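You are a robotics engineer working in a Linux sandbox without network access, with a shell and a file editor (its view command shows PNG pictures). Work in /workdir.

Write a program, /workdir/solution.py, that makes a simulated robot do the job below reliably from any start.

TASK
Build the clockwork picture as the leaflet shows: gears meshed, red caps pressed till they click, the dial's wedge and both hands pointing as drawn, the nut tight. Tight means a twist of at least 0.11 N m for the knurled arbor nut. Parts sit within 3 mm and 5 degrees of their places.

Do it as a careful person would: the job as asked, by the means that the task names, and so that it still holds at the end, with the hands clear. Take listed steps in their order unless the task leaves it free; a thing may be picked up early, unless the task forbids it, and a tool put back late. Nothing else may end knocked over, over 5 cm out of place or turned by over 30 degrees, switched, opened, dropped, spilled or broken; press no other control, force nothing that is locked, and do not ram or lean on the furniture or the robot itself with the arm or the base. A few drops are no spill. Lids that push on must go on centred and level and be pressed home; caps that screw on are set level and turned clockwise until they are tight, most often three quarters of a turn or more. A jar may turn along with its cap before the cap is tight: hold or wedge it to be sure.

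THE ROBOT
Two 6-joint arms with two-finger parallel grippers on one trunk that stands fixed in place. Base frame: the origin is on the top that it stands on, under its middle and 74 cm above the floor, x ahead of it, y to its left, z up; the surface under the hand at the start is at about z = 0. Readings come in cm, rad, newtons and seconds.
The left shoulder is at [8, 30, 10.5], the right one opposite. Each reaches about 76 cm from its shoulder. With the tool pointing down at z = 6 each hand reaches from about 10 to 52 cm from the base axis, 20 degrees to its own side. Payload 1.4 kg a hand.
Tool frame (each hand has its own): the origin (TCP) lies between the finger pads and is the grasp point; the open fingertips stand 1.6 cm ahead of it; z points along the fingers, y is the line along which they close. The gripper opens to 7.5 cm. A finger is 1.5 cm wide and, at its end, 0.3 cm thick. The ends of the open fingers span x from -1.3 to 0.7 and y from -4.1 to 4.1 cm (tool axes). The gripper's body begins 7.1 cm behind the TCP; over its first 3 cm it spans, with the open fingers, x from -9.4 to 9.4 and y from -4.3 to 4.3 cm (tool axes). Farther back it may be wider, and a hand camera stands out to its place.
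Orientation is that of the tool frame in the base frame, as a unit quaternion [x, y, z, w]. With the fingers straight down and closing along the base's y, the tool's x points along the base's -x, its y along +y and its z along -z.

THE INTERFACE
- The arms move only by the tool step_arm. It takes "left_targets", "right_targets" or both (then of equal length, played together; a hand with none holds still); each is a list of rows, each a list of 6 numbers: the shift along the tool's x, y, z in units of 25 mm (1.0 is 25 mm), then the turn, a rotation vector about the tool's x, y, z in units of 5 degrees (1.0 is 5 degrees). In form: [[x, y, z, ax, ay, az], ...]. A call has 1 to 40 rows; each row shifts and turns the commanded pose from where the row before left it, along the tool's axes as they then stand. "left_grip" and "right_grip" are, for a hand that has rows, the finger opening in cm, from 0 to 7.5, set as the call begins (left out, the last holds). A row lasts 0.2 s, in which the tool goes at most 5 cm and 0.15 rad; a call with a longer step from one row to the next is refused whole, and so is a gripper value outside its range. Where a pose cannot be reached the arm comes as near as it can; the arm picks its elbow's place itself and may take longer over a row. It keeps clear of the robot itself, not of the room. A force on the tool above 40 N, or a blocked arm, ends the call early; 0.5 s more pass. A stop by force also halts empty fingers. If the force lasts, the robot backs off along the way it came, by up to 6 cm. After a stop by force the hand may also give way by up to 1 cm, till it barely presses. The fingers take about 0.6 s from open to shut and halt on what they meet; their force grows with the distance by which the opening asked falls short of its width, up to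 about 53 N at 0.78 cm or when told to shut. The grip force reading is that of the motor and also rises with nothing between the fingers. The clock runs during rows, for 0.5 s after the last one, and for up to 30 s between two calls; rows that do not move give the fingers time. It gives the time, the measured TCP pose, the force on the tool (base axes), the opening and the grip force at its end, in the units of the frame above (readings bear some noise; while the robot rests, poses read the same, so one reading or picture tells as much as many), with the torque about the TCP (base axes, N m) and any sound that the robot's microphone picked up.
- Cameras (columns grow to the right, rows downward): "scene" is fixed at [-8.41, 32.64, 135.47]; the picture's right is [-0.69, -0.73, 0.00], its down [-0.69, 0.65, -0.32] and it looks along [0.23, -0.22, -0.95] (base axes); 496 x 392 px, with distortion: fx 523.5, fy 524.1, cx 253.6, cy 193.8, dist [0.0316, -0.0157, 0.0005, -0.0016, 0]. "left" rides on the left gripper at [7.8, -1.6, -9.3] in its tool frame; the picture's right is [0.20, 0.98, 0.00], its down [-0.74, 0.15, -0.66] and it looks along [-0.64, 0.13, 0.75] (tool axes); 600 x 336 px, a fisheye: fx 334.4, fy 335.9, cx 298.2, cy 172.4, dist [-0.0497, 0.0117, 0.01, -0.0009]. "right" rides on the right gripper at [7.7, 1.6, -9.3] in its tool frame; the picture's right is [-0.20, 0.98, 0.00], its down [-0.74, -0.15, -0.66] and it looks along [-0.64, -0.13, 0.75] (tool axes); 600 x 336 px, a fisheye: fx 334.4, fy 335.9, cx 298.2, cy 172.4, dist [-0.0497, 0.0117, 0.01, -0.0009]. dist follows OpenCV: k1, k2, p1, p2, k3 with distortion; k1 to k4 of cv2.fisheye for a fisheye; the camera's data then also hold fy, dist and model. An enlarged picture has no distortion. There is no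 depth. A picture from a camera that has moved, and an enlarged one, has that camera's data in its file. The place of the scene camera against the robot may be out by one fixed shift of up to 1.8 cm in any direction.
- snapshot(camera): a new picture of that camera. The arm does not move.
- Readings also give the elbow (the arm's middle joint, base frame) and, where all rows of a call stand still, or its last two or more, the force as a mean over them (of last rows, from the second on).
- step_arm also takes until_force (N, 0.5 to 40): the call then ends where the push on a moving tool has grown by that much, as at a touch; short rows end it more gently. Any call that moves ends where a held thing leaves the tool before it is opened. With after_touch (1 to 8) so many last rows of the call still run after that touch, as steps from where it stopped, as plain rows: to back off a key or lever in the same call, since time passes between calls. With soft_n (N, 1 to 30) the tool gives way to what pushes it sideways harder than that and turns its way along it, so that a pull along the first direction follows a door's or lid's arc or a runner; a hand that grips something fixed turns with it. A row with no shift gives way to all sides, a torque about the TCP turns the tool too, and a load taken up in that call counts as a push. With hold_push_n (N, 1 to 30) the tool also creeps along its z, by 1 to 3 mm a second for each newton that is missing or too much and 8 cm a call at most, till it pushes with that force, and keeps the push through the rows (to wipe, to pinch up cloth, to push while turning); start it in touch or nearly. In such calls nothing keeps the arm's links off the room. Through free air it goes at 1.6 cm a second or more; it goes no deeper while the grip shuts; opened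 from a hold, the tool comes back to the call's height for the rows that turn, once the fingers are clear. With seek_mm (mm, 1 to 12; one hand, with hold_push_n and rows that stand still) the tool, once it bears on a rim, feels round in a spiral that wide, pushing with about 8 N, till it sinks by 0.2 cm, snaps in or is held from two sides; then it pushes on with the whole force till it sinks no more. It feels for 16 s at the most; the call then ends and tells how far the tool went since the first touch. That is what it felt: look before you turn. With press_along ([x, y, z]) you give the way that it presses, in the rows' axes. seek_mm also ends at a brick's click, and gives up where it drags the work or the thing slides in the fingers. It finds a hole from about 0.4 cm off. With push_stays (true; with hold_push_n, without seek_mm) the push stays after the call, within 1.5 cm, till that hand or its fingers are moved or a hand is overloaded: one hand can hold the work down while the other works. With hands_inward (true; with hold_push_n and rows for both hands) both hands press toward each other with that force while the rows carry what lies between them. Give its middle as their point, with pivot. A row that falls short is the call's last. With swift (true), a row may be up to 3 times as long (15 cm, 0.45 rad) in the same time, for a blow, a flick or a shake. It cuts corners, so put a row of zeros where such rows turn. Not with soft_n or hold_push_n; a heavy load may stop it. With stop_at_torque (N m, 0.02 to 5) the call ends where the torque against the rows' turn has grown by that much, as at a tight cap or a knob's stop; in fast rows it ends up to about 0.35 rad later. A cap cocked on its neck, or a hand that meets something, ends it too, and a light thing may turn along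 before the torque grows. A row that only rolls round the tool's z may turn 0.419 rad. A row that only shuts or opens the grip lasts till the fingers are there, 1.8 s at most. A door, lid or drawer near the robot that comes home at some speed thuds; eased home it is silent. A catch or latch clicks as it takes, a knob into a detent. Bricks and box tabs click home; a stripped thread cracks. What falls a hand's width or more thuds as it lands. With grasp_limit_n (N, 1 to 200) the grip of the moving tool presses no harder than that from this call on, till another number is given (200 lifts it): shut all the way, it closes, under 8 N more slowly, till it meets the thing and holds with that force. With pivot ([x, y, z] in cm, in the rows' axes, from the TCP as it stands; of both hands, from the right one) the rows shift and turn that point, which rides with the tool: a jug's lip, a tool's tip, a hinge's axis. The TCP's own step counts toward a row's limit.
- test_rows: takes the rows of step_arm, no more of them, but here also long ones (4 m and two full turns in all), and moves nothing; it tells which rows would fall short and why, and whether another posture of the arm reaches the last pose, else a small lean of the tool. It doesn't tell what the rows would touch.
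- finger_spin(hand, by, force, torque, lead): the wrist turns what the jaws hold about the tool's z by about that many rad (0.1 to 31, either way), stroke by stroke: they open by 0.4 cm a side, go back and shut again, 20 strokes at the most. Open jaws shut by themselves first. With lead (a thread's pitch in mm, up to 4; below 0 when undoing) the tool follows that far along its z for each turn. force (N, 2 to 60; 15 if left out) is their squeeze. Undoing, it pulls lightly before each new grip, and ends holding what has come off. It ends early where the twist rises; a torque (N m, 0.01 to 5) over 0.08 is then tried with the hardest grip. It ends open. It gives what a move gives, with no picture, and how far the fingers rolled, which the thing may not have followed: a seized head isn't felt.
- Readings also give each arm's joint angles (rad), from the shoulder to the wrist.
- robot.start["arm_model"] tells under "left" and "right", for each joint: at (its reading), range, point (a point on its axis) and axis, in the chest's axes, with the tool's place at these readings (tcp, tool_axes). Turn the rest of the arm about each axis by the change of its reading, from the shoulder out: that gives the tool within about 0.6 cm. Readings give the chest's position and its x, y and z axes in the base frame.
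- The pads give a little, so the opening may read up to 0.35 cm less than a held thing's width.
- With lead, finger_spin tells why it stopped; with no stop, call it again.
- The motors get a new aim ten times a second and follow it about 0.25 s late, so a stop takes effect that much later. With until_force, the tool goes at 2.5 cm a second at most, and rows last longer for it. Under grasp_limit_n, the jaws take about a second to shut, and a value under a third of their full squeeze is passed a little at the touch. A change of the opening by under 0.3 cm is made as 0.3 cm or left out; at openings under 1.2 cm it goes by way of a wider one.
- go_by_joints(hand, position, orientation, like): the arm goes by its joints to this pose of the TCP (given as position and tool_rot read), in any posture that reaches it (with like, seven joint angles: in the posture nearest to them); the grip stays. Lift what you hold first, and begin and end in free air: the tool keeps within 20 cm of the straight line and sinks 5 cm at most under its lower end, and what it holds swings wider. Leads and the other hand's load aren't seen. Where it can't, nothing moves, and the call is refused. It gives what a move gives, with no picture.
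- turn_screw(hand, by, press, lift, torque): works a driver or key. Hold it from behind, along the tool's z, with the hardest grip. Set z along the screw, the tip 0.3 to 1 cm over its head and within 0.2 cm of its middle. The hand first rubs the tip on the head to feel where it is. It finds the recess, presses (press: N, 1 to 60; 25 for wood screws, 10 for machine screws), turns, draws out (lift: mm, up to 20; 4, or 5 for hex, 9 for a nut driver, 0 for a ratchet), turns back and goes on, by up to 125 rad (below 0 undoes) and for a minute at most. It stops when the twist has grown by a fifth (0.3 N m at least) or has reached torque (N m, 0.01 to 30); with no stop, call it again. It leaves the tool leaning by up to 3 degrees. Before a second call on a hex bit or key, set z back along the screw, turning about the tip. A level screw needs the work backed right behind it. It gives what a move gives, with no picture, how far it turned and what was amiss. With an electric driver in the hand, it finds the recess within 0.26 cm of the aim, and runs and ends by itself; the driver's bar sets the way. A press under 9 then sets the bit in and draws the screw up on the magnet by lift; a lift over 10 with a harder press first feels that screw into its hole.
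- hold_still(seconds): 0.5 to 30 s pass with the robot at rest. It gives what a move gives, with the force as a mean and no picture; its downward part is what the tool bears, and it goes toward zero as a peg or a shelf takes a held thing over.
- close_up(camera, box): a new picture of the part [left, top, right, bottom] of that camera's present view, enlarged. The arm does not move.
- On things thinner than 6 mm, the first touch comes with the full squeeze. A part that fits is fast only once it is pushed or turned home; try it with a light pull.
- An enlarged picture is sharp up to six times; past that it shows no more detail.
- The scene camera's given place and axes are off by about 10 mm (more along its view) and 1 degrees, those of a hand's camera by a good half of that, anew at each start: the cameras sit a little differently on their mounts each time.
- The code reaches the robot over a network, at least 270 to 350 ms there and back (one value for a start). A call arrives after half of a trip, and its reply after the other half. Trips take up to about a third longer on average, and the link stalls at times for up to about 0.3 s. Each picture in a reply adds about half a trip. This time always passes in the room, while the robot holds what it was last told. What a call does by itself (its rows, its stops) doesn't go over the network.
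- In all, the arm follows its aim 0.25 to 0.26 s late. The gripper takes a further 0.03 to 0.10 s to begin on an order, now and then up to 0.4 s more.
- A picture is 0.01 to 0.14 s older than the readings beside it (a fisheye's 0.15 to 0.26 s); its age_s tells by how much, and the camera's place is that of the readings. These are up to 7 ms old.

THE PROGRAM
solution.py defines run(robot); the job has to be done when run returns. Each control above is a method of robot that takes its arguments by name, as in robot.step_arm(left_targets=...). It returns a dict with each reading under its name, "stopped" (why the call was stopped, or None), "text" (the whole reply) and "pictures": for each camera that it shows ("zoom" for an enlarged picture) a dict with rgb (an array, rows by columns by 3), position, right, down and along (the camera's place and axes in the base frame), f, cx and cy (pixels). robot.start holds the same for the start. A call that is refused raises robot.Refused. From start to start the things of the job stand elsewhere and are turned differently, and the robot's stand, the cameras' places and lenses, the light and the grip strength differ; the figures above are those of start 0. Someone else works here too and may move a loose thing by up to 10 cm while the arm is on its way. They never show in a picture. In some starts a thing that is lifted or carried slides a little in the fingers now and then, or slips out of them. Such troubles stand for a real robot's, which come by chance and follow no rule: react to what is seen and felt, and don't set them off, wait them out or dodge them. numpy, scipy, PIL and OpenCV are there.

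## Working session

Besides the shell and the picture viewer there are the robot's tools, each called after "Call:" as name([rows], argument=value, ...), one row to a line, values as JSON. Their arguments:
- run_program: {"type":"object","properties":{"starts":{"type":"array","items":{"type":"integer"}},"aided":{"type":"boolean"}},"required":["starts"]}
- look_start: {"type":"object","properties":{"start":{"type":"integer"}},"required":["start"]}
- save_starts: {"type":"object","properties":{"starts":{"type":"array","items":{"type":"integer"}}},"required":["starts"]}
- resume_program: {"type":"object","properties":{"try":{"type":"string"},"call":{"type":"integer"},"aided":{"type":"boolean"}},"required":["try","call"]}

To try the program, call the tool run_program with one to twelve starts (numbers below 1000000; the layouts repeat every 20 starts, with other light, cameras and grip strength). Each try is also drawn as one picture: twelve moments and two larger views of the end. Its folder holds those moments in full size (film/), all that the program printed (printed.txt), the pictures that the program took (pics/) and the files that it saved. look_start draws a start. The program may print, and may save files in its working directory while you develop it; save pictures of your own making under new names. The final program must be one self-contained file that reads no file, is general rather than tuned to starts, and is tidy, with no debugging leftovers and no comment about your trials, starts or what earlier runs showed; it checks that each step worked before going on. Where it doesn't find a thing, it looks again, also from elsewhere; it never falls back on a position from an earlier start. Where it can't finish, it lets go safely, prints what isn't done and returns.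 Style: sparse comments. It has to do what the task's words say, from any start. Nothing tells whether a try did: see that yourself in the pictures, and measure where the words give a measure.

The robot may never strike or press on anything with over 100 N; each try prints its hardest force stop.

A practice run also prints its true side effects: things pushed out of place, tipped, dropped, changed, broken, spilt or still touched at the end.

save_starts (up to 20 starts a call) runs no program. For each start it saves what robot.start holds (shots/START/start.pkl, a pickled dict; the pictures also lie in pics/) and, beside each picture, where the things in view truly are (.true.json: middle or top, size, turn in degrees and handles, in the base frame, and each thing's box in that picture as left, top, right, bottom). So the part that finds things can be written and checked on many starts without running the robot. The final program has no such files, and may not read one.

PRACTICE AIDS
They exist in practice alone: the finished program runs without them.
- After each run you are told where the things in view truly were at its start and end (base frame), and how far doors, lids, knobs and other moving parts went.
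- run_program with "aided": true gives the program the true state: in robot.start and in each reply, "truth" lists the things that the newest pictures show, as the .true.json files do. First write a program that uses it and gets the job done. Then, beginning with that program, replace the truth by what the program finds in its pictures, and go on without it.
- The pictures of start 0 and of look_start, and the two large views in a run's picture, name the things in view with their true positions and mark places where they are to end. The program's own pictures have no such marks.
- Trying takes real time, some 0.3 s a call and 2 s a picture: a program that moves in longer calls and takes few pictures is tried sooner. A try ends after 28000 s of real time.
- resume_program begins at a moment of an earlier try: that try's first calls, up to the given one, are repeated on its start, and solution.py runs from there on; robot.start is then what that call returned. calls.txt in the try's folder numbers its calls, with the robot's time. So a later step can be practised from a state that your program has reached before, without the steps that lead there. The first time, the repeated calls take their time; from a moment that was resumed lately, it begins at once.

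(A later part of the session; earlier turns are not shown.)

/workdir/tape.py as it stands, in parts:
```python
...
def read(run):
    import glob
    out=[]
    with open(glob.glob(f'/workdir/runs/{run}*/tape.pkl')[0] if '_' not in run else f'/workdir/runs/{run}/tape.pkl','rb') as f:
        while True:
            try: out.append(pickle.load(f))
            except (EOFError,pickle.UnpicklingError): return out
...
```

```bash
cd /workdir && cat src/job.py
```

```text
from plan import *

NO_TURN = np.diag([0, 0, 0, 1e7, 1e7, 1e7])
POINTING = {DIAL: 0, HOUR: -np.pi / 2, MINUTE: np.pi / 2}
TWIST, PITCH = 0.16, 0.8


class Job:
    def __init__(self, robot):
        self.robot = robot
        self.bench = Bench(robot)
        self.planner = Planner(self.bench)
        self.last_seen, self.threaded = {}, None

    def look_at(self, arm, part, afresh):
        """Measures a loose part again; it may have been moved."""
        bench, kind, eye = self.bench, part.kind, arm.eye
        view = arm.zoom(apply(inv(eye), part.middle), kind.radius + (1.5 if afresh else 0.6))
        hidden = bench.cover_of(arm, part, bench.slate if bench.on_slate(part.middle) else None)
        found = track(view, kind, inv(eye) @ part.pose, 1.5 if afresh else 0.5, hidden)
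        if found.score < 0.7 or afresh and kind is CAP:
            found = max(found, locate(view, kind, eye, part.middle, 2 if afresh else 1, hidden, 0.7), key=lambda f: f.score)
        seen = Part(kind, eye @ found.T)
        if kind is CAP and seen.tilt < 7 * DEG:
            level = inv(eye) @ turned(seen.pose, turn_onto(seen.pose[:3, 2], UP), seen.middle)
            seen.pose = eye @ refine(view, kind, [Fit(level)], hidden, 1, (level, NO_TURN)).T
        log("look", kind.name, found.score, found.count, seen.middle, seen.middle - part.middle, seen.tilt / DEG)
        bench.loose.remove(part)
        self.last_seen[kind] = part.middle
        if found.score > (GOOD if afresh else 0.45) and found.count > 35 and not bench.is_fitted(seen):
            return bench.remember(kind, like(kind, seen.pose, part.pose))
        if afresh:
            bench.scan(arm, [kind], True, [])
            for other in bench.loose:
                if other.kind is kind and norm(other.middle - part.middle) < (5 if kind is CAP else 15):
                    return other
        raise Setback(f"the {kind.name} is not where it was")

    def approach(self, part, seats):
        """Brings a hand over the part; gives the hand, the part as now seen, the grasp and whether it is final."""
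        arm, hold, direct = self.planner.choose(part, seats)
        for _ in range(5):
            self.bench.make_way(arm)
            over = part.pose @ hold @ frame(p=(0, 0, -4.0))
            arm.travel(arm.raised(over, over[2, 3]), height=EMPTY_HEIGHT, grip=opening_for(part.kind))
            before, part = part, self.look_at(arm, part, True)
            other, hold, direct = self.planner.choose(part, seats, arm)
            if other is arm and gap(arm.tool, part.pose @ hold)[1] < 35 * DEG and norm(part.middle - before.middle) < 2:
                return arm, part, hold, direct
            arm = other
        raise Setback(f"no grasp on the {part.kind.name} was settled")

    def pick(self, arm, part, hold):
        kind = part.kind
        self.planner.failed.append(part.pose @ hold)
        near = part.pose @ hold @ frame(p=(0, 0, -1.7))
        arm.move(near @ frame(p=(0, 0, -0.8)), near, stride=1.5)
        before, part = part, self.look_at(arm, part, False)
        if norm(part.middle - before.middle) > 0.8 or angle(part.pose[:3, 2], before.pose[:3, 2]) > 12 * DEG:
            raise Setback(f"the {kind.name} has moved")
        grasp = part.pose @ hold
        if not arm.move(grasp @ frame(p=(0, 0, -1.2)), grasp, stride=0.4, until_force=7):
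            arm.move(arm.tool @ frame(p=(0, 0, -0.15)))
        miss = apply(inv(grasp), arm.tool[:3, 3])
        log("grasp miss", miss, gap(grasp, arm.tool)[1] / DEG)
        if miss[2] < (-0.95 if kind is CAP else -0.45):
            raise Setback(f"the fingers do not get round the {kind.name}")
        if abs(miss[0]) > 0.15:
            arm.move(arm.tool @ frame(p=(-miss[0], 0, 0)))
        part.in_hand = centred(inv(arm.tool) @ part.pose)
        arm.grip(0)
        self.bench.loose.remove(part)
        arm.load = part
        self.lift(arm, -1.8 * arm.tool[:3, 2])
        self.check_load(arm)
        self.planner.failed.pop()

    def lift(self, arm, way):
        """Lifts the held part, unless it proves fast on the slate."""
        start, on_slate = arm.tool, self.bench.on_slate(arm.tool[:3, 3])
        self.check_grip(arm)
        for length in (0.6, norm(way)) if on_slate else (norm(way),):
            arm.move(shifted(start, length * unit(way)), stride=0.8)
            self.check_grip(arm)
            if on_slate and arm.force[2] < -7:
                arm.move(start, stride=0.4)
                part = self.let_go(arm)
                if part.kind is CAP:
                    self.bench.fitted.append(Part(CAP, inv(self.bench.slate) @ part.pose))
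                raise Setback(f"the {part.kind.name} is fast")

    def check_grip(self, arm):
        part = arm.load
        part.pose = arm.tool @ part.in_hand
        self.last_seen[part.kind] = part.middle
        if arm.opening < min(part.kind.width, 1.6) - 0.9:
            arm.load = None
            raise Setback(f"the {part.kind.name} left the fingers")

    def find_load(self, arm, slate=None):
        """Measures how the part sits in the fingers; False if it cannot be made out."""
        self.check_grip(arm)
        part, hidden = arm.load, self.bench.cover_of(arm, arm.load, slate)
        kind, T = part.kind, inv(arm.mount) @ part.in_hand
        view = arm.zoom(apply(T, [0, 0, kind.height / 2]), kind.radius + 0.4)
        found = track(view, kind, T, 0.6, hidden)
        if found.score < 0.65:
            edges, pinch = view.edge_map(T[2, 3]), apply(T, [0, 0, kind.tip + 0.4])
            seeds = [edges.search(kind.shape, turned(shifted(T, d * unit(T[:3, 3])), rot(a * DEG * arm.mount[1, :3]), pinch)
                                  @ frame(rot_z(b * DEG)), 1, hidden)
                     for a in range(-32, 33, 8) for b in (-8, 0, 8) for d in (-0.5, 0, 0.5)]
            found = max(found, refine(view, kind, seeds, hidden, 5), key=lambda f: f.score)
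        if kind is CAP and angle(found.T[:3, 2], T[:3, 2]) < 4 * DEG:
            log("free", found.score, (arm.mount @ found.T)[:3, 3], (arm.mount @ found.T)[:2, 2] / DEG)
            middle = apply(found.T, [0, 0, 0.5])
            steady = turned(found.T, turn_onto(found.T[:3, 2], T[:3, 2]), middle)
            found.T = refine(view, kind, [Fit(steady)], hidden, 1, (steady, NO_TURN)).T
        now = like(kind, arm.mount @ found.T, part.in_hand)
        log("load", kind.name, found.score, found.count, now[:3, 3], "d", (now - part.in_hand)[:3, 3], rotvec(now[:3, :3] @ part.in_hand[:3, :3].T) / DEG, "axis", now[:2, 2] / DEG)
        if found.score > 0.42:
            part.in_hand, part.pose = now, arm.tool @ now
        return found.score > 0.42

    def check_load(self, arm, slate=None):
        if not self.find_load(arm, slate):
            raise Setback(f"the {arm.load.kind.name} is not made out in the fingers")

    def carry(self, arm, *stops):
        for _ in range(3):
            arrived = arm.travel(*stops, height=CARRY_HEIGHT)
            self.check_grip(arm)
            if arrived:
                return
        raise Setback("the arm is blocked")

    def let_go(self, arm):
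        part = arm.load
        part.pose, arm.load = arm.tool @ part.in_hand, None
        arm.grip(min(7.5, part.kind.width + 1.0))
        self.withdraw(arm)
        return part

    def withdraw(self, arm):
        away = shifted(arm.tool, UP * 2.5)
        arm.move(shifted(arm.tool, UP * 1.2), arm.raised(away, away[2, 3]), stride=1.0)

    def put_down(self, arm, depth):
        """Lowers the held part by up to depth, till it touches, and leaves it there."""
        arm.move(shifted(arm.tool, -UP * depth), stride=0.2, until_force=8)
        self.check_grip(arm)
        part = self.let_go(arm)
        up = part.pose[:3, 2]
        rest = UP if part.tilt < 45 * DEG else -UP if part.tilt > 135 * DEG else unit(up * [1, 1, 0])
        self.bench.remember(part.kind, turned(part.pose, turn_onto(up, rest), part.middle))

    def set_down(self, arm, seats):
        """Sets the held part on a free place, to be taken again."""
        there = None
        for _ in range(4):
            T = self.planner.halfway(arm, arm.load, seats)
            if there is not None and norm(T[:2, 3] - there[:2, 3]) < 1.5:
                break
            there = T
            self.carry(arm, arm.raised(T, CARRY_HEIGHT))
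            self.bench.floor.update(Overview(arm).floor())
            self.find_load(arm)
        self.carry(arm, shifted(T, UP * 2.5), shifted(T, UP * 1.4))
        self.put_down(arm, 2.0)

    def unload(self, seats):
        """Frees the hands after a setback."""
        for arm in self.bench.arms:
            with contextlib.suppress(Setback, self.robot.Refused):
                if arm.load:
                    self.lift(arm, UP * np.clip(CARRY_HEIGHT - arm.tool[2, 3], 0.7, 4))
                    self.set_down(arm, seats)
            with contextlib.suppress(Setback, self.robot.Refused):
                if arm.load:
                    self.put_down(arm, arm.load.pose[2, 3] + 0.5)

    def off_seat(self, arm, slate, seat):
        """The held part's pose in the frame of its seat."""
        off = inv(slate @ seat) @ arm.tool @ arm.load.in_hand
        return off

    def measure(self, arm, slate, seat):
        self.check_grip(arm)
        slate = self.bench.sight(arm, slate)
        self.check_load(arm, slate)
        off = self.off_seat(arm, slate, seat)
        log("off", off[:3, 3], rotvec(off[:3, :3]) / DEG)
        return slate, off

    def over(self, arm, slate, seat, height):
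        """The tool pose that holds the part this high over its seat."""
        return slate @ shifted(seat, UP * height) @ inv(arm.load.in_hand)

    def line_up(self, arm, seats, top):
        """Brings the held part over its post; gives the slate's pose and the seat that suits the arm."""
        part = arm.load
        costs = self.planner.seatings(arm, part.kind, seats, inv(part.in_hand)[None])[0]
        if costs.min() >= NO_WAY:
            raise Setback(f"the {part.kind.name} cannot be seated as it is held")
        seat, slate = seats[costs.argmin()], None
        rise = top - seat[2, 3]
        start = self.over(arm, self.bench.slate, seat, rise + 1.4)
        self.carry(arm, arm.raised(start, start[2, 3]))
        for _ in range(7):
            slate, off = self.measure(arm, slate, seat)
            aside, turn = norm(off[:2, 3]), norm(rotvec(off[:3, :3]))
            if aside < 0.15 and off[2, 3] < rise + 0.7 and turn < 1.5 * DEG:
                return slate, seat
            if aside > 1.5:
                self.carry(arm, self.over(arm, slate, seat, rise + 1.0))
            else:
                arm.move(*(self.over(arm, slate, seat, rise + h) for h in (0.9, 0.45)), stride=0.4, until_force=12)
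        raise Setback(f"the {part.kind.name} does not line up")

    def lower(self, arm, slate, seat, hop, height):
        """Lifts the held part by hop, centres it and lets it down to the height, or till it touches."""
        now = self.off_seat(arm, slate, seat)[2, 3]
        stops = [shifted(arm.tool, slate[:3, 2] * hop)] if hop else []
        stops += [self.over(arm, slate, seat, h) for h in (now + hop - 0.1, height)]
        arm.move(*stops, stride=0.25, until_force=8)

    def push(self, arm, slate, force, **options):
        down = (-slate[:3, 2] @ arm.tool[:3, :3]).tolist()
        arm.step([STILL] * 6, hold_push_n=force, press_along=down, **options)

    def slide_on(self, arm, seats, top, home):
        """Lets the held part down its post until it is less than home over its seat."""
        kind, blocks = arm.load.kind, 0
        slate, seat = self.line_up(arm, seats, top)
        aim = seat
        for attempt in range(12):
            if attempt % 4 == 3:
                self.push(arm, slate, 10, seek_mm=5)
            else:
                self.lower(arm, slate, aim, 0.45 if attempt else 0, home - 0.3)
            slate, off = self.measure(arm, slate, seat)
            log("PECK", kind.name, attempt, off[:3, 3], arm.heard)
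            aside, askew = norm(off[:2, 3]), kind.pointed and abs(heading(off[:3, 0])) > 2 * DEG
            if off[2, 3] < home and aside < 0.3 and not askew:
                return slate, seat
            if aside > 0.6 or angle(off[:3, 2], UP) > 7 * DEG:
                break
            if kind in GEARS.values() and abs(off[2, 3] - 0.6) < 0.2:
                blocks += 1
                aim = seat @ frame(rot_z(kind.period * wrap(0.4 * (blocks - 1), 1)))
        raise Setback(f"the {kind.name} does not go on")

    def snap_on(self, arm, seats, top):
        arm.heard = ""
        slate, seat = self.slide_on(arm, seats, top, 0.45)
        for force in (15, 22, 30):
            if "snap" not in arm.heard:
                self.push(arm, slate, force)
        log("SNAP", arm.heard)
        if "snap" not in arm.heard:
            raise Setback("the cap does not click")
        self.bench.fitted.append(Part(CAP, seat))
        self.let_go(arm)

    def screw_on(self, arm, seats, top):
        slate, seat = self.slide_on(arm, seats, top, 0.6)
        self.push(arm, slate, 5)
        self.threaded, arm.load = (arm, inv(slate) @ arm.tool), None
        self.tighten(arm, slate, seat)

    def tighten(self, arm, slate, seat):
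        """Turns the nut down in short runs, and sets the open fingers round it anew after each."""
        pose, heights, stops = shifted(seat, UP * 0.3), [], 0
        for _ in range(14):
            arm.note(self.robot.finger_spin(hand=arm.side, by=7, force=25, torque=TWIST, lead=PITCH))
            stopped = "twist" in (arm.reply["stopped"] or "")
            log("spin", arm.tool[:3, 3], arm.force, arm.opening, arm.heard, extra(arm.reply))
            slate = self.bench.sight(arm, slate)
            found = self.find_on_slate(arm, slate, NUT, pose)
            if found is None:
                continue
            pose = found
            heights.append(pose[2, 3] - seat[2, 3])
            stops = stops + 1 if stopped and heights[-1] < 0.09 else 0
            if stops == 2 or len(heights) > 2 and min(heights[-2:]) > 0.42:
                break
            level = rot_z(heading(-(inv(slate) @ arm.tool)[:3, 0])) @ DOWN
            grasp = slate @ frame(level, pose[:3, 3] + UP * (NUT.tip + 0.1 + TIP))
            arm.move(shifted(grasp, UP * 0.4), grasp, stride=0.4)
        self.withdraw(arm)
        if stops < 2:
            if heights and heights[-1] > 0.42:
                self.threaded = None
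                self.bench.remember(NUT, slate @ pose)
            raise Setback("the nut does not come tight")
        self.bench.fitted.append(Part(NUT, pose))

    def tighten_again(self, seat):
        arm, grasp = self.threaded
        over = shifted(self.bench.slate @ grasp, UP * 3)
        arm.travel(arm.raised(over, over[2, 3]), height=EMPTY_HEIGHT, grip=opening_for(NUT))
        slate = None
        for height in (1.5, 0.5, 0):
            slate = self.bench.sight(arm, slate)
            arm.move(shifted(slate @ grasp, UP * height), stride=0.4, until_force=8)
        self.tighten(arm, slate, seat)

    def find_on_slate(self, arm, slate, kind, expected):
        """The pose, in the slate's frame, of a part that lies about as expected; None if it is not seen."""
        part = Part(kind, slate @ expected)
        T, hidden = inv(arm.eye) @ part.pose, self.bench.cover_of(arm, part, slate)
        view = arm.zoom(apply(T, [0, 0, kind.height / 2]), kind.radius + 0.5)
        found = track(view, kind, T, 0.6, hidden)
        if found.score < 0.65:
            found = max(found, locate(view, kind, arm.eye, part.middle, 0.8, hidden), key=lambda f: f.score)
        pose = like(kind, inv(slate) @ arm.eye @ found.T, expected)
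        log("on slate", kind.name, found.score, found.count, pose[:3, 3], (inv(expected) @ pose)[:3, 3], rotvec((inv(expected) @ pose)[:3, :3]) / DEG)
        return pose if found.score > 0.45 and found.count > 30 else None

    def inspect(self, arm, kind, slate, seat):
        """Books a part that has been let go as fitted if it sits in its seat, else as loose."""
        bench = self.bench
        for look in range(3):
            if look:
                radius, azimuth = arm.chain.polar(slate @ seat)[:2]
                T = arm.chain.pose(radius, azimuth, EMPTY_HEIGHT, (60, -60)[look - 1] * DEG)
                arm.travel(arm.raised(T, EMPTY_HEIGHT), height=EMPTY_HEIGHT, grip=7.5)
            slate = bench.sight(arm, None if look else slate)
            pose = self.find_on_slate(arm, slate, kind, seat)
            if pose is not None and is_seated(kind, inv(seat) @ pose):
                bench.fitted.append(Part(kind, pose))
                return
        if pose is not None:
            bench.remember(kind, slate @ pose)
        raise Setback(f"the {kind.name} is not home")

    def seats(self, kind, place):
        """All poses on the slate in which this part is rightly seated."""
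        if kind.pointed:
            yaws = [POINTING[kind]]
        elif kind.large:
            yaw = 0
            for other in self.bench.fitted:
                line = (place - other.pose[:3, 3])[:2]
                if other.kind.large and norm(line) < kind.radius + other.kind.radius:
                    phase = (heading(line) - heading(other.pose[:3, 0])) / other.kind.period
                    yaw = heading(-line) + (phase + 0.5) * kind.period
            yaws = yaw + np.arange(0, 2 * np.pi - 0.01, kind.period)
        else:
            yaws = np.arange(0, 360, 15) * DEG
        return np.array([frame(rot_z(yaw), place) for yaw in yaws])

    def attempt(self, kind, seats):
        """Takes a part to its seat, or to a place from which it is better to take."""
        bench, top = self.bench, ARBOR_TOP if kind.pointed or kind is NUT else PIN_TOP
        if self.threaded:
            return self.tighten_again(seats[0])
        if not any(p.kind is kind for p in bench.loose):
            bench.hunt(kind, self.last_seen.pop(kind, None))
        goal = apply(bench.slate, seats[0, :3, 3])
        part = min((p for p in bench.loose if p.kind is kind),
                   key=lambda p: norm(p.middle - goal) + p.tilt * 10 - 40 * bench.on_slate(p.middle))
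        arm, part, hold, direct = self.approach(part, seats)
        self.pick(arm, part, hold)
        if not direct:
            self.set_down(arm, seats)
        elif kind is CAP:
            self.snap_on(arm, seats, top)
        elif kind is NUT:
            self.screw_on(arm, seats, top)
        else:
            slate, seat = self.slide_on(arm, seats, top, 0.15)
            self.let_go(arm)
            self.inspect(arm, kind, slate, seat)

    def is_done(self, kind, place):
        return any(p.kind is kind and norm(p.pose[:3, 3] - place) < 1 for p in self.bench.fitted)

    def install(self, kind, place):
        self.planner.failed.clear()
        for _ in range(14):
            if self.is_done(kind, place):
                break
            seats = self.seats(kind, place)
            try:
                self.attempt(kind, seats)
            except (Setback, self.robot.Refused) as trouble:
                log("SETBACK", trouble)
                self.unload(seats)
                if isinstance(trouble, Lost):
                    break
        return self.is_done(kind, place)

    def run(self, only=KINDS):
        bench = self.bench
        for arm in bench.arms:
            bench.find_slate(arm)
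            kinds = [kind for kind in KINDS if (kind in GEARS.values()) == (arm is bench.left)]
            if set(kinds) & set(only):
                bench.survey(arm, kinds)
        for kind, place in [s for s in STEPS if s[0] in only]:
            log("=====", kind.name)
            if not self.install(kind, place):
                log("FAILED", kind.name)
                break
        for arm in bench.arms:
            bench.stand_back(arm)


def is_seated(kind, off):
    askew = kind.pointed and abs(heading(off[:3, 0])) > 3.2 * DEG
    return norm(off[:2, 3]) < 0.25 and abs(off[2, 3]) < 0.2 and angle(off[:3, 2], UP) < 5 * DEG and not askew


def like(kind, T, reference):
    """The pose that looks the same as T and is turned most nearly like the reference."""
    R = T[:3, :3].T @ reference[:3, :3]
    turn = np.arctan2(R[1, 0] - R[0, 1], R[0, 0] + R[1, 1])
    return T @ frame(rot_z(kind.period * round(turn / kind.period) if kind.period else turn))


def centred(T):
    """A part's pose in the tool frame once the fingers have closed on it."""
    axis, point = T[:3, 2], apply(T, [0, 0, 0.6])
    return shifted(turned(T, turn_onto(axis, unit(axis * [1, 0, 1])), point), [0, -point[1], 0])
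```

```bash
cd /workdir && for s in 5002 5004 5006; do echo == $s; awk '/===== nut/{f=1} f' runs/013_start$s/log.txt | grep -E "spin|on slate|SETBACK|PECK" | cut -c1-330 | head -40; done
```

```text
== 5002
419 PECK nut 0 [0.01 0.03 0.49] snap
421 spin [21.58 -3.21 6.84] [0.21 -0.29 0.74] 3.55 snap fingers rolled: 6.999 | strokes: 4 t=910
423 on slate nut 0.84 125.02 [9.22 4.31 3.09] [0.02 0.01 0.09] [0.13 -0.07 -7.81]
425 spin [21.77 -3.32 6.88] [0.24 0.28 0.51] 3.55 snap fingers rolled: 6.999 | strokes: 3 t=944
427 on slate nut 0.85 126.28 [9.23 4.30 2.98] [0.01 -0.01 -0.11] [-0.00 -0.04 -11.86]
429 spin [21.73 -3.32 7.19] [0.30 1.04 0.20] 3.55 snap fingers rolled: 6.999 | strokes: 4 t=993
431 on slate nut 0.86 128.71 [9.18 4.32 2.91] [-0.05 -0.01 -0.07] [-0.06 0.23 -9.61]
433 spin [21.65 -3.14 7.00] [-0.52 -1.27 -0.28] 3.55 snap fingers rolled: 6.999 | strokes: 4 t=1026
435 on slate nut 0.80 118.86 [9.19 4.32 2.82] [0.01 0.01 -0.10] [0.03 -0.04 -10.38]
437 spin [21.58 -3.18 6.75] [0.03 -0.99 0.41] 3.55 snap fingers rolled: 6.999 | strokes: 4 t=1060
439 on slate nut 0.82 122.91 [9.20 4.32 2.72] [0.01 0.01 -0.10] [0.08 -0.00 -9.94]
441 spin [21.76 -3.17 6.59] [0.33 0.93 0.28] 3.62 snap fingers rolled: 3.002 | strokes: 3 | stopped: the twist at the wrist rose to the torque asked for t=1091
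443 on slate nut 0.83 123.11 [9.19 4.32 2.69] [-0.00 -0.01 -0.03] [0.02 -0.02 -3.92]
445 spin [21.64 -3.44 6.35] [0.42 1.53 0.45] 3.55 snap fingers rolled: 0.0 | strokes: 2 | stopped: the twist at the wrist rose to the torque asked for t=1108
447 on slate nut 0.83 123.14 [9.19 4.32 2.70] [-0.01 0.01 0.01] [-0.03 -0.03 -3.72]
== 5004
432 PECK nut 0 [-0.02 -0.04 0.49] snap
434 spin [32.90 -0.74 7.19] [-0.90 -1.17 0.50] 5.80 snap fingers rolled: 6.999 | strokes: 4 t=929
436 on slate nut 0.83 123.22 [9.21 4.27 3.08] [-0.03 -0.02 0.08] [-0.04 0.14 -8.61]
438 spin [32.64 -0.81 6.90] [1.92 1.51 0.46] 3.79 snap fingers rolled: 6.999 | strokes: 3 t=964
440 on slate nut 0.81 115.98 [9.18 4.28 2.99] [0.00 0.03 -0.09] [-0.01 0.02 -8.52]
442 spin [33.04 -0.16 7.40] [-0.61 -0.86 -0.62] 0.00 snap fingers rolled: 6.632 | strokes: 3 | stopped: the grip shut on nothing t=1028
444 on slate nut 0.84 91.17 [9.22 4.33 2.92] [0.06 -0.02 -0.07] [0.04 -0.29 -2.16]
446 spin [33.09 -0.26 7.26] [-1.42 -1.13 3.09] 0.00 snap fingers rolled: 0.0 | strokes: 0 | stopped: the jaws are shut, and hold nothing t=1035
448 on slate nut 0.85 92.22 [9.22 4.33 2.93] [0.00 0.00 0.01] [-0.01 0.01 0.01]
450 spin [33.06 -0.33 7.31] [-1.11 0.24 4.05] 0.00 snap fingers rolled: 0.0 | strokes: 0 | stopped: the jaws are shut, and hold nothing t=1042
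452 on slate nut 0.83 86.34 [9.17 4.31 2.94] [-0.03 0.05 0.01] [0.12 -0.06 0.09]
454 spin [33.03 -0.52 7.29] [-2.34 -0.75 3.08] 0.00 snap fingers rolled: 0.0 | strokes: 0 | stopped: the jaws are shut, and hold nothing t=1048
456 on slate nut 0.84 87.78 [9.21 4.33 2.91] [0.03 -0.04 -0.02] [-0.11 0.02 -0.07]
458 spin [33.08 -0.54 7.27] [-2.35 -0.72 3.03] 0.00 snap fingers rolled: 0.0 | strokes: 0 | stopped: the jaws are shut, and hold nothing t=1055
460 on slate nut 0.83 85.76 [9.22 4.32 2.92] [0.00 -0.01 0.01] [-0.02 0.00 0.02]
462 spin [33.11 -0.52 7.26] [-2.64 -1.38 3.66] 0.00 snap fingers rolled: 0.0 | strokes: 0 | stopped: the jaws are shut, and hold nothing t=1062
464 on slate nut 0.85 87.13 [9.22 4.33 2.92] [0.00 0.00 -0.00] [0.00 -0.01 0.01]
466 spin [33.08 -0.52 7.28] [-2.20 -1.57 3.64] 0.00 snap fingers rolled: 0.0 | strokes: 0 | stopped: the jaws are shut, and hold nothing t=1068
468 on slate nut 0.84 86.59 [9.22 4.33 2.91] [-0.00 0.00 -0.01] [0.00 0.01 0.06]
470 spin [33.11 -0.51 7.27] [-2.04 -1.08 3.84] 0.00 snap fingers rolled: 0.0 | strokes: 0 | stopped: the jaws are shut, and hold nothing t=1074
472 on slate nut 0.83 85.44 [9.22 4.33 2.92] [0.00 -0.01 0.01] [-0.00 0.00 -0.04]
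474 spin [33.09 -0.53 7.30] [-2.02 -0.57 3.79] 0.00 snap fingers rolled: 0.0 | strokes: 0 | stopped: the jaws are shut, and hold nothing t=1081
476 on slate nut 0.84 86.41 [9.22 4.33 2.93] [0.00 -0.00 0.00] [0.00 0.00 0.01]
478 spin [33.13 -0.50 7.27] [-2.45 -1.67 3.28] 0.00 snap fingers rolled: 0.0 | strokes: 0 | stopped: the jaws are shut, and hold nothing t=1088
480 on slate nut 0.84 87.77 [9.22 4.33 2.92] [-0.00 0.00 -0.00] [0.00 0.00 -0.03]
482 spin [33.11 -0.50 7.27] [-1.97 -1.27 4.20] 0.00 snap fingers rolled: 0.0 | strokes: 0 | stopped: the jaws are shut, and hold nothing t=1094
484 on slate nut 0.84 87.58 [9.22 4.33 2.91] [-0.00 0.00 -0.01] [-0.01 -0.01 -0.04]
486 spin [33.12 -0.50 7.29] [-1.90 -0.73 3.77] 0.00 snap fingers rolled: 0.0 | strokes: 0 | stopped: the jaws are shut, and hold nothing t=1100
488 on slate nut 0.84 86.17 [9.22 4.33 2.93] [0.00 -0.01 0.01] [-0.01 0.03 0.15]
490 SETBACK the nut does not come tight
498 spin [33.02 -0.16 7.36] [0.18 0.29 0.14] 0.01 snap fingers rolled: 4.887 | strokes: 3 | stopped: the grip shut on nothing t=1155
500 on slate nut 0.83 89.24 [9.23 4.33 2.88] [0.03 0.03 -0.12] [0.09 -0.12 11.51]
502 spin [33.07 -0.27 7.24] [-1.76 -1.38 2.02] 0.01 snap fingers rolled: 0.0 | strokes: 0 | stopped: the jaws are shut, and hold nothing t=1162
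504 on slate nut 0.83 86.48 [9.23 4.33 2.87] [-0.00 -0.00 -0.01] [-0.00 -0.01 0.10]
506 spin [33.10 -0.32 7.25] [-1.71 0.60 4.11] 0.01 snap fingers rolled: 0.0 | strokes: 0 | stopped: the jaws are shut, and hold nothing t=1168
508 on slate nut 0.84 86.97 [9.22 4.33 2.87] [-0.00 0.00 -0.00] [0.02 -0.01 -0.04]
510 spin [33.09 -0.51 7.25] [-1.47 0.15 2.92] 0.01 snap fingers rolled: 0.0 | strokes: 0 | stopped: the jaws are shut, and hold nothing t=1174
512 on slate nut 0.84 87.71 [9.22 4.32 2.86] [-0.01 -0.00 -0.02] [0.01 -0.00 -0.01]
514 spin [33.08 -0.49 7.22] [-2.23 -0.82 3.00] 0.01 snap fingers rolled: 0.0 | strokes: 0 | stopped: the jaws are shut, and hold nothing t=1180
516 on slate nut 0.84 87.76 [9.22 4.33 2.87] [0.01 0.00 0.01] [-0.02 0.02 0.14]
== 5006
404 PECK nut 0 [0.02 0.04 0.50] snap
406 spin [30.12 10.61 6.49] [1.20 1.05 5.69] 2.26 snap fingers rolled: 0.0 | strokes: 0 | stopped: the wrist has no room to roll t=831
408 on slate nut 0.77 85.27 [9.18 4.34 3.20] [0.02 0.04 0.20] [0.08 -0.18 0.84]
410 spin [30.16 10.60 6.56] [1.04 1.65 3.21] 2.26 snap fingers rolled: 0.0 | strokes: 0 | stopped: the wrist has no room to roll t=838
412 on slate nut 0.76 84.52 [9.18 4.34 3.20] [0.00 -0.00 -0.00] [-0.00 -0.01 0.17]
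414 spin [30.19 10.54 6.60] [1.25 2.59 0.09] 2.26 snap fingers rolled: 0.0 | strokes: 0 | stopped: the wrist has no room to roll t=844
416 on slate nut 0.79 87.84 [9.19 4.31 3.22] [-0.02 -0.03 0.02] [0.23 -0.40 -0.01]
417 SETBACK the nut does not come tight
427 SETBACK the nut is not where it was
441 SETBACK the nut is out of reach
441 SETBACK the nut is out of reach
441 SETBACK the nut is out of reach
441 SETBACK the nut is out of reach
441 SETBACK the nut is out of reach
441 SETBACK the nut is out of reach
441 SETBACK the nut is out of reach
441 SETBACK the nut is out of reach
441 SETBACK the nut is out of reach
441 SETBACK the nut is out of reach
441 SETBACK the nut is out of reach
441 SETBACK the nut is out of reach
```

```bash
cd /workdir && python - <<'E'
import sys; sys.path[:0]=['/workdir','/workdir/src']
from tape import *
c=read('013_start5002')
print(c[0][2]['arm_model']['right'])
for i,(n,kw,r) in enumerate(c):
    if n=='finger_spin':
        print(i,kw); print(r['text'][:1500]); 
E
```

```text
{'at': [0.00384, 0.43337, 0.0, 1.27112, 1.43257, 1.56643, 0.00838], 'range': [[-2.58309, 3.01942], [-1.53589, 2.05949], [0.0, 0.0], [0.03491, 3.05433], [-1.53589, 1.53589], [0.03491, 3.10669], [-2.05949, 2.05949]], 'point': [[6.0, -30.0, -4.09], [8.0, -29.99, 0.0], [8.0, -29.99, 0.0], [19.09, -29.95, 23.96], [44.17, -29.85, 26.65], [48.15, -29.84, 19.26], [44.22, -29.83, 15.72]], 'axis': [[0.0, 0.0, 1.0], [-0.0039, 1.0, 0.0], [0.0, 0.0, 0.0], [-0.0039, 1.0, 0.0], [-0.0039, 1.0, 0.0], [-1.0, -0.0039, -0.0046], [0.0046, 0.0045, -1.0]], 'slides': [False, False, False, False, False, False, False], 'tcp': [39.88, -29.76, 2.6], 'tool_axes': [[-1.0, 0.0045, -0.0046], [0.0044, 1.0, 0.0045], [0.0046, 0.0045, -1.0]]}
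421 {'hand': 'right', 'by': 7, 'force': 25, 'torque': 0.16, 'lead': 0.8}
time: 909.6
left_position: [25.28, 36.41, 13.35]
left_tool_rot: [-0.164, 0.986, -0.008, -0.009]
left_contact_force: [0.5, 0.1, -0.5]
left_mean force: [-0.37, 0.04, 0.0]
left_torque: [0.01, 0.0, -0.01]
left_opening: 2.57
left_finger_force: 0.0
left_joint angles: [-0.33, -0.077, 0.0, 1.869, 1.368, 1.559, 0.0]
left_elbow: [5.99, 30.0, 36.78]
right_position: [21.25, -2.52, 7.09]
right_tool_rot: [-0.152, 0.988, 0.014, -0.014]
right_contact_force: [-0.5, -0.3, 1.7]
right_mean force: [0.21, -0.29, 0.74]
right_torque: [-0.04, 0.03, 0.02]
right_opening: 3.55
right_finger_force: 0.1
right_joint angles: [0.958, 0.305, 0.0, 1.691, 1.145, 1.531, 0.653]
right_elbow: [11.69, -21.9, 35.7]
chest position: [-0.01, 0.0, 10.53]
chest axes: [[1.0, 0.0, 0.0], [0.0, 1.0, 0.0], [0.0, 0.0, 1.0]]
fingers rolled: 6.999
strokes: 4
425 {'hand': 'right', 'by': 7, 'force': 25, 'torque': 0.16, 'lead': 0.8}
time: 943.8
left_position: [25.28, 36.41, 13.35]
left_tool_rot: [-0.164, 0.986, -0.008, -0.009]
left_contact_force: [-0.3, -0.3, 1.2]
left_mean force: [-0.09, 0.14, -0.11]
left_torque: [-0.02, 0.0, -0.01]
left_opening: 2.57
left_finger_force: 0.0
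left_joint angles: [-0.33, -0.075, 0.0, 1.869, 1.368, 1.559, 0.0]
left_elbow: [5.99, 30.0, 36.78]
right_position: [21.39, -2.61, 7.25]
right_tool_rot: [0.194, 0.981, 0.017, -0.015]
right_contact_force: [1.0, -0.5, -0.7]
right_mean force: [0.24, 0.28, 0.51]
right_torque: [-0.04, 0.0, 0.02]
right_opening: 3.55
right_finger_force: 0.0
right_joint angles: [0.901, 0.195, 0.0, 1.826, 1.101, 1.527, 1.292]
right_elbow: [10.41, -24.4, 36.42]
chest position: [-0.01, 0.0, 10.53]
chest axes: [[1.0, 0.0, 0.0], [0.0, 1.0, 0.0], [0.0, 0.0, 1.0]]
fingers rolled: 6.999
strokes: 3
429 {'hand': 'right', 'by': 7, 'force': 25, 'torque': 0.16, 'lead': 0.8}
time: 992.9
left_position: [25.28, 36.41, 13.35]
left_tool_rot: [-0.164, 0.986, -0.008, -0.009]
left_contact_force: [0.8, -0.2, -0.2]
left_mean force: [0.06, -0.11, 0.11]
left_torque: [-0.02, 0.02, -0.01]
left_opening: 2.57
left_finger_force: 0.1
left_joint angles: [-0.33, -0.075, 0.0, 1.869, 1.368, 1.559, 0.0]
left_elbow: [5.99, 30.0, 36.78]
right_position: [21.35, -2.48, 7.23]
right_tool_rot: [0.857, -0.514, -0.021, -0.011]
right_contact_force: [0.5, 1.7, -0.2]
right_mean force: [0.3, 1.04, 0.2]
right_torque: [-0.01, -0.01, -0.01]
right_opening: 3.55
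right_finger_force: 0.1
right_joint angles: [1.15, 0.255, 0.0, 1.74, 1.121, 1.531, -0.909]
right_elbow: [9.49, -22.1, 36.1]
chest position: [-0.01, 0.0, 10.53]
chest axes: [[1.0, 0.0, 0.0], [0.0, 1.0, 0.0], [0.0, 0.0, 1.0]]
fingers rolled: 6.999
strokes: 4
433 {'hand': 'right', 'by': 7, 'force': 25, 'torque': 0.16, 'lead': 0.8}
time: 1026.5
left_position: [25.28, 36.4, 13.35]
left_tool_rot: [-0.164, 0.986, -0.008, -0.009]
left_contact_force: [0.2, 0.9, -0.7]
left_mean force: [0.12, -0.08, -0.12]
left_torque: [-0.01, 0.05, 0.03]
left_opening: 2.57
left_finger_force: 0.0
left_joint angles: [-0.33, -0.075, 0.0, 1.869, 1.368, 1.559, 0.0]
left_elbow: [5.99, 30.0, 36.78]
right_position: [21.33, -2.38, 7.1]
right_tool_rot: [-0.627, 0.778, 0.023, 0.007]
right_contact_force: [-1.5, -1.2, -0.2]
right_mean force: [-0.52, -1.27, -0.28]
right_torque: [0.02, -0.02, 0.03]
right_opening: 3.55
right_finger_force: 0.1
right_joint angles: [1.082, 0.316, 0.0, 1.667, 1.126, 1.534, -0.274]
right_elbow: [10.8, -20.99, 35.61]
chest position: [-0.01, 0.0, 10.53]
chest axes: [[1.0, 0.0, 0.0], [0.0, 1.0, 0.0], [0.0, 0.0, 1.0]]
fingers rolled: 6.999
strokes: 4
437 {'hand': 'right', 'by': 7, 'force': 25, 'torque': 0.16, 'lead': 0.8}
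time: 1059.8
left_position: [25.28, 36.4, 13.35]
left_tool_rot: [-0.164, 0.986, -0.008, -0.009]
left_contact_force: [-0.9, 0.7, 0.9]
left_mean force: [0.12, 0.01, 0.07]
left_torque: [-0.02, -0.02, -0.04]
left_opening: 2.57
left_finger_force: 0.0
left_joint angles: [-0.33, -0.075, 0.0, 1.869, 1.37, 1.559, 0.0]
left_elbow: [5.99, 30.0, 36.78]
right_position: [21.26, -2.48, 6.94]
right_tool_rot: [-0.326, 0.945, 0.016, -0.004]
right_contact_force: [-0.9, -0.6, 0.0]
right_mean force: [0.03, -0.99, 0.41]
right_torque: [0.01, -0.01, 0.04]
right_opening: 3.55
right_finger_force: 0.0
right_joint angles: [1.002, 0.323, 0.0, 1.67, 1.134, 1.541, 0.339]
right_elbow: [11.59, -21.3, 35.5]
chest position: [-0.01, 0.0, 10.53]
chest axes: [[1.0, 0.0, 0.0], [0.0, 1.0, 0.0], [0.0, 0.0, 1.0]]
fingers rolled: 6.999
strokes: 4
441 {'hand': 'right', 'by': 7, 'force': 25, 'torque': 0.16, 'lead': 0.8}
time: 1091.1
left_position: [25.28, 36.4, 13.35]
left_tool_rot: [-0.164, 0.986, -0.008, -0.009]
left_contact_force: [0.1, -0.9, -0.4]
left_mean force: [-0.17, -0.11, 0.1]
left_torque: [-0.02, 0.0, 0.0]
left_opening: 2.57
left_finger_force: 0.1
left_joint angles: [-0.33, -0.075, 0.0, 1.869, 1.37, 1.559, 0.0]
left_elbow: [5.99, 30.0, 36.78]
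right_position: [21.44, -2.4, 6.69]
right_tool_rot: [-0.635, 0.772, 0.028, 0.005]
right_contact_force: [0.1, 0.8, 1.2]
right_mean force: [0.33, 0.93, 0.28]
right_torque: [-0.04, 0.0, -0.02]
right_opening: 3.62
right_finger_force: 0.1
right_joint angles: [1.077, 0.321, 0.0, 1.677, 1.114, 1.524, -0.3]
right_elbow: [10.9, -20.89, 35.61]
chest position: [-0.01, 0.0, 10.53]
chest axes: [[1.0, 0.0, 0.0], [0.0, 1.0, 0.0], [0.0, 0.0, 1.0]]
fingers rolled: 3.002
strokes: 3
stopped: the twist at the wrist rose to the torque asked for
445 {'hand': 'right', 'by': 7, 'force': 25, 'torque': 0.16, 'lead': 0.8}
time: 1108.2
left_position: [25.28, 36.4, 13.35]
left_tool_rot: [-0.164, 0.986, -0.008, -0.009]
left_contact_force: [-0.5, 0.2, 1.1]
left_mean force: [0.11, -0.17, -0.04]
left_torque: [0.01, 0.02, 0.01]
left_opening: 2.57
left_finger_force: 0.0
left_joint angles: [-0.33, -0.075, 0.0, 1.869, 1.37, 1.559, 0.0]
left_elbow: [5.99, 30.0, 36.78]
right_position: [21.33, -2.67, 6.45]
right_tool_rot: [-0.618, 0.786, 0.026, -0.001]
right_contact_force: [0.6, 0.9, -0.2]
right_mean force: [0.42, 1.53, 0.45]
right_torque: [0.01, 0.02, -0.05]
right_opening: 3.55
right_finger_force: 0.0
right_joint angles: [1.07, 0.323, 0.0, 1.684, 1.114, 1.522, -0.262]
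right_elbow: [10.98, -20.9, 35.5]
chest position: [-0.01, 0.0, 10.53]
chest axes: [[1.0, 0.0, 0.0], [0.0, 1.0, 0.0], [0.0, 0.0, 1.0]]
fingers rolled: 0.0
strokes: 2
stopped: the twist at the wrist rose to the torque asked for
```

```bash
cd /workdir && ls runs/013_start5002; cat > o_fp.py <<'E'
import sys,re,glob; sys.path[:0]=['/workdir','/workdir/src']
from tape import *
import numpy as np
for d in sorted(glob.glob(f'runs/{sys.argv[1]}*')):
    try: c=read(d[5:])
    except Exception as e: continue
    if not c: continue
    L=open(d+'/log.txt').read().split('\n')
    t0=c[0][2].get('truth')
    if d.endswith('5002') and 0: print(t0[:3])
    out=[]
    for l in L:
        m=re.match(r'(\d+) scan (.*?) \[(.*?)\] (\S+) (\S+) \[(.*?)\] (\S+)',l)
        if m and float(m[4])>0.5 and float(m[5])>35:
            n=int(m[1]); p=np.array(m[6].split(),float)
            T=t0+(c[n][2].get('truth') or [])
            key=m[2].split()[0]
            ds=[np.linalg.norm(np.array(t.get('middle',t.get('top')))[:2]-p[:2]) for t in T if key in t['name'] and ('middle' in t or 'top' in t)]
            dd=min(ds) if ds else 99
            out.append(f"{n}:{m[2][:4]} {m[4]} z{p[2]:.1f}"+(f" FALSE({p[0]:.0f},{p[1]:.0f},d{dd:.0f})" if dd>3.5 else ''))
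    print(d[5:],' | '.join(out))
    lf=[t for t in t0 if 'leaflet' in t['name']]; sl=[t for t in t0 if 'slate' in t['name']]
    print('   ',[(t.get('middle'),t.get('size'),t.get('turn')) for t in lf+sl])
E
python o_fp.py 013
```

```text
calls.txt
film
film.png
log.txt
pics
printed.txt
solution.py
tape.pkl
013_start5000 12:silv 0.86 z0.1 FALSE(17,32,d99) | 13:blac 0.82 z0.5 FALSE(25,24,d99) | 16:bras 0.84 z0.2 FALSE(40,31,d99) | 17:blue 0.80 z0.6 FALSE(24,37,d99) | 20:copp 0.85 z0.2 FALSE(40,41,d99)
    [(None, [27.0, 17.0, 5.2], None)]
013_start5001 12:copp 0.79 z0.3 FALSE(23,30,d99) | 15:silv 0.86 z0.4 FALSE(24,42,d99) | 18:blac 0.75 z0.3 FALSE(38,36,d99) | 19:blue 0.83 z-0.2 FALSE(15,48,d99) | 20:bras 0.88 z0.3 FALSE(36,49,d99) | 32:cap 0.83 z-0.1 FALSE(20,-23,d99) | 33:cap 0.87 z0.0 FALSE(21,-31,d99) | 34:cap 0.76 z0.2 FALSE(30,-9,d99) | 35:cap 0.73 z0.3 FALSE(22,-7,d99) | 35:dial 0.85 z0.2 FALSE(36,-7,d99) | 38:hour 0.83 z0.2 FALSE(34,-26,d99) | 39:minu 0.82 z0.3 FALSE(30,-19,d99) | 40:nut 0.82 z0.3 FALSE(40,-23,d99) | 43:cap 0.81 z0.1 FALSE(30,-28,d99) | 157:blue 0.74 z0.2 FALSE(10,49,d99) | 182:cap 0.84 z0.9 FALSE(27,-9,d99) | 217:cap 0.76 z0.9 FALSE(19,-8,d99) | 218:cap 0.76 z3.3 FALSE(34,14,d99) | 265:cap 0.77 z0.3 FALSE(14,-3,d99) | 341:cap 0.75 z0.1 FALSE(18,-1,d99) | 347:cap 0.63 z0.3 FALSE(48,2,d99) | 374:dial 0.92 z1.0 FALSE(33,-7,d99) | 421:hour 0.67 z0.2 FALSE(19,0,d99)
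    [(None, [27.0, 17.0, 5.2], None)]
013_start5002 11:silv 0.69 z-0.2 FALSE(20,33,d99) | 12:blac 0.78 z0.4 FALSE(25,16,d99) | 13:blue 0.85 z0.3 FALSE(28,33,d99) | 15:copp 0.69 z0.5 FALSE(31,15,d99) | 17:bras 0.74 z0.4 FALSE(39,32,d99) | 29:cap 0.87 z1.1 FALSE(21,-25,d99) | 30:cap 0.92 z0.2 FALSE(28,-35,d99) | 32:dial 0.71 z0.5 FALSE(38,-22,d99) | 34:minu 0.75 z0.3 FALSE(26,-39,d99) | 37:cap 0.87 z-0.5 FALSE(44,-45,d99) | 38:cap 0.75 z0.1 FALSE(31,-35,d99) | 39:hour 0.73 z0.2 FALSE(41,-35,d99) | 42:cap 0.82 z0.4 FALSE(29,-41,d99) | 43:nut 0.75 z0.6 FALSE(35,-48,d99)
    [(None, [27.0, 17.0, 5.2], None)]
013_start5003 14:copp 0.82 z0.3 FALSE(22,35,d99) | 18:blac 0.85 z0.5 FALSE(30,37,d99) | 21:blue 0.85 z0.5 FALSE(20,50,d99) | 24:silv 0.91 z0.1 FALSE(8,50,d99) | 24:bras 0.73 z0.6 FALSE(31,53,d99) | 38:cap 0.89 z0.0 FALSE(23,-26,d99) | 39:cap 0.76 z-0.1 FALSE(22,-10,d99) | 40:cap 0.82 z0.0 FALSE(20,-15,d99) | 41:cap 0.80 z0.1 FALSE(15,-14,d99) | 41:dial 0.77 z0.3 FALSE(28,-8,d99) | 42:hour 0.78 z0.1 FALSE(23,-19,d99) | 43:nut 0.79 z-0.3 FALSE(35,-11,d99) | 48:minu 0.79 z0.1 FALSE(29,-18,d99) | 51:cap 0.75 z-0.8 FALSE(31,-29,d99)
    [(None, [42.0, 19.3, 26.5], None), (None, [27.0, 17.0, 5.2], None)]
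013_start5004 12:copp 0.84 z0.4 FALSE(30,31,d99) | 15:blue 0.89 z0.5 FALSE(27,41,d99) | 17:silv 0.69 z0.1 FALSE(18,46,d99) | 18:blac 0.76 z0.4 FALSE(39,35,d99) | 18:bras 0.72 z0.3 FALSE(36,45,d99) | 30:cap 0.91 z1.3 FALSE(17,-11,d99) | 31:cap 0.78 z0.3 FALSE(28,-9,d99) | 32:cap 0.89 z0.3 FALSE(24,-31,d99) | 33:cap 0.90 z1.0 FALSE(18,-35,d99) | 34:hour 0.79 z0.3 FALSE(26,-24,d99) | 35:minu 0.78 z0.4 FALSE(19,-20,d99) | 36:nut 0.86 z0.5 FALSE(37,-12,d99) | 39:cap 0.78 z0.1 FALSE(31,-19,d99) | 42:cap 0.51 z0.6 FALSE(54,-35,d99) | 42:dial 0.89 z0.1 FALSE(38,-32,d99) | 306:cap 0.63 z1.3 FALSE(20,-12,d99)
    [(None, [27.0, 17.0, 5.2], None)]
013_start5005 13:silv 0.69 z0.1 FALSE(22,38,d99) | 13:copp 0.69 z0.5 FALSE(32,22,d99) | 14:blue 0.82 z0.4 FALSE(30,34,d99) | 16:bras 0.70 z0.4 FALSE(46,42,d99) | 17:blac 0.77 z0.4 FALSE(36,48,d99)
    [(None, [27.0, 17.0, 5.2], None)]
013_start5006 12:blac 0.67 z0.3 FALSE(18,23,d99) | 13:silv 0.82 z0.2 FALSE(19,35,d99) | 17:copp 0.83 z0.3 FALSE(27,34,d99) | 20:blue 0.84 z0.4 FALSE(21,43,d99) | 22:bras 0.75 z0.3 FALSE(33,47,d99) | 34:cap 0.84 z1.1 FALSE(14,-21,d99) | 35:cap 0.86 z0.2 FALSE(21,-18,d99) | 36:cap 0.89 z0.1 FALSE(26,-28,d99) | 37:hour 0.83 z0.2 FALSE(20,-30,d99) | 39:minu 0.81 z0.4 FALSE(21,-12,d99) | 40:nut 0.85 z0.5 FALSE(19,-33,d99) | 44:cap 0.80 z0.1 FALSE(35,-23,d99) | 44:dial 0.80 z0.4 FALSE(29,-20,d99) | 48:cap 0.79 z-0.0 FALSE(34,-33,d99) | 441:nut 0.69 z1.5 FALSE(37,-5,d99)
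    [(None, [42.0, 19.3, 26.5], None), (None, [27.0, 17.0, 5.2], None)]
013_start5007 15:copp 0.90 z0.5 FALSE(44,36,d99) | 18:bras 0.88 z0.6 FALSE(41,53,d99) | 19:silv 0.90 z0.1 FALSE(22,47,d99) | 21:blac 0.69 z0.7 FALSE(29,57,d99) | 21:blue 0.70 z0.7 FALSE(29,48,d99) | 35:cap 0.85 z-0.4 FALSE(23,-17,d99) | 35:dial 0.81 z0.1 FALSE(23,-26,d99) | 36:hour 0.68 z0.2 FALSE(24,-10,d99) | 37:minu 0.64 z-0.6 FALSE(44,-13,d99) | 38:nut 0.85 z0.4 FALSE(25,-6,d99) | 41:cap 0.86 z-0.2 FALSE(42,-27,d99) | 42:cap 0.82 z-0.2 FALSE(39,-17,d99) | 43:cap 0.79 z-0.2 FALSE(35,-20,d99) | 301:cap 0.77 z3.5 FALSE(31,20,d99) | 302:cap 0.73 z3.5 FALSE(34,25,d99) | 310:cap 0.82 z3.3 FALSE(34,25,d99) | 311:cap 0.60 z1.6 FALSE(53,24,d99) | 314:cap 0.59 z0.2 FALSE(55,18,d99) | 333:cap 0.75 z3.2 FALSE(31,21,d99) | 334:cap 0.78 z3.2 FALSE(34,17,d99) | 335:cap 0.90 z3.1 FALSE(35,13,d99) | 344:cap 0.82 z3.3 FALSE(34,25,d99) | 346:cap 0.62 z-1.0 FALSE(54,13,d99) | 367:cap 0.74 z3.3 FALSE(34,25,d99) | 368:cap 0.54 z-0.5 FALSE(57,19,d99) | 370:cap 0.62 z-0.4 FALSE(55,13,d99)
    [(None, [27.0, 17.0, 5.2], None)]
013_start5008 12:blac 0.85 z0.1 FALSE(24,29,d99) | 15:silv 0.69 z0.7 FALSE(26,36,d99) | 15:copp 0.69 z0.2 FALSE(42,25,d99) | 17:bras 0.73 z0.4 FALSE(43,43,d99) | 18:blue 0.86 z0.4 FALSE(24,44,d99) | 30:cap 0.89 z-0.4 FALSE(45,-11,d99) | 33:cap 0.77 z0.1 FALSE(31,-21,d99) | 34:cap 0.77 z0.1 FALSE(35,-16,d99) | 34:dial 0.78 z0.3 FALSE(42,-24,d99) | 35:hour 0.71 z0.4 FALSE(28,-17,d99) | 38:cap 0.80 z0.1 FALSE(36,-37,d99) | 39:cap 0.79 z0.1 FALSE(30,-32,d99) | 40:minu 0.78 z0.3 FALSE(35,-29,d99) | 41:nut 0.79 z0.4 FALSE(28,-38,d99)
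    [(None, [27.0, 17.0, 5.2], None)]
013_start5009 13:silv 0.87 z0.2 FALSE(27,34,d99) | 14:blac 0.52 z0.2 FALSE(27,34,d99) | 16:copp 0.68 z0.3 FALSE(34,27,d99) | 18:bras 0.75 z0.3 FALSE(39,42,d99) | 19:blue 0.84 z-0.1 FALSE(11,41,d99) | 22:blac 0.76 z0.5 FALSE(27,48,d99)
    [(None, [27.0, 17.0, 5.2], None)]
013_start5010 14:copp 0.73 z0.2 FALSE(40,31,d99) | 18:bras 0.72 z0.5 FALSE(40,48,d99) | 18:blac 0.69 z0.2 FALSE(42,40,d99) | 19:blue 0.85 z-0.0 FALSE(14,44,d99) | 22:silv 0.82 z0.4 FALSE(31,40,d99) | 36:cap 0.82 z-0.3 FALSE(24,-16,d99) | 37:cap 0.82 z0.2 FALSE(26,-28,d99) | 37:dial 0.77 z0.5 FALSE(37,-12,d99) | 38:minu 0.67 z0.1 FALSE(27,-6,d99) | 41:cap 0.79 z0.2 FALSE(30,-28,d99) | 42:cap 0.79 z0.8 FALSE(48,-19,d99) | 45:nut 0.80 z0.3 FALSE(32,-33,d99) | 302:cap 0.56 z-0.7 FALSE(52,2,d99) | 303:cap 0.63 z-0.6 FALSE(51,-3,d99)
    [(None, [27.0, 17.0, 5.2], None)]
013_start5011 11:copp 0.73 z0.2 FALSE(27,26,d99) | 15:blue 0.86 z-0.2 FALSE(16,40,d99) | 19:bras 0.76 z0.3 FALSE(43,45,d99) | 20:silv 0.87 z0.5 FALSE(32,38,d99) | 22:blac 0.75 z0.1 FALSE(27,49,d99) | 36:cap 0.84 z0.3 FALSE(27,-30,d99) | 37:cap 0.83 z0.2 FALSE(27,-27,d99) | 38:minu 0.80 z0.1 FALSE(25,-16,d99) | 41:cap 0.83 z0.3 FALSE(27,-37,d99) | 41:dial 0.84 z0.3 FALSE(34,-17,d99) | 44:cap 0.78 z0.2 FALSE(38,-31,d99) | 45:nut 0.85 z0.3 FALSE(33,-32,d99) | 305:cap 0.86 z-0.1 FALSE(27,-11,d99) | 360:hour 0.52 z1.4 FALSE(41,-14,d99) | 361:hour 0.67 z2.2 FALSE(49,-9,d99)
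    [(None, [27.0, 17.0, 5.2], None)]
```

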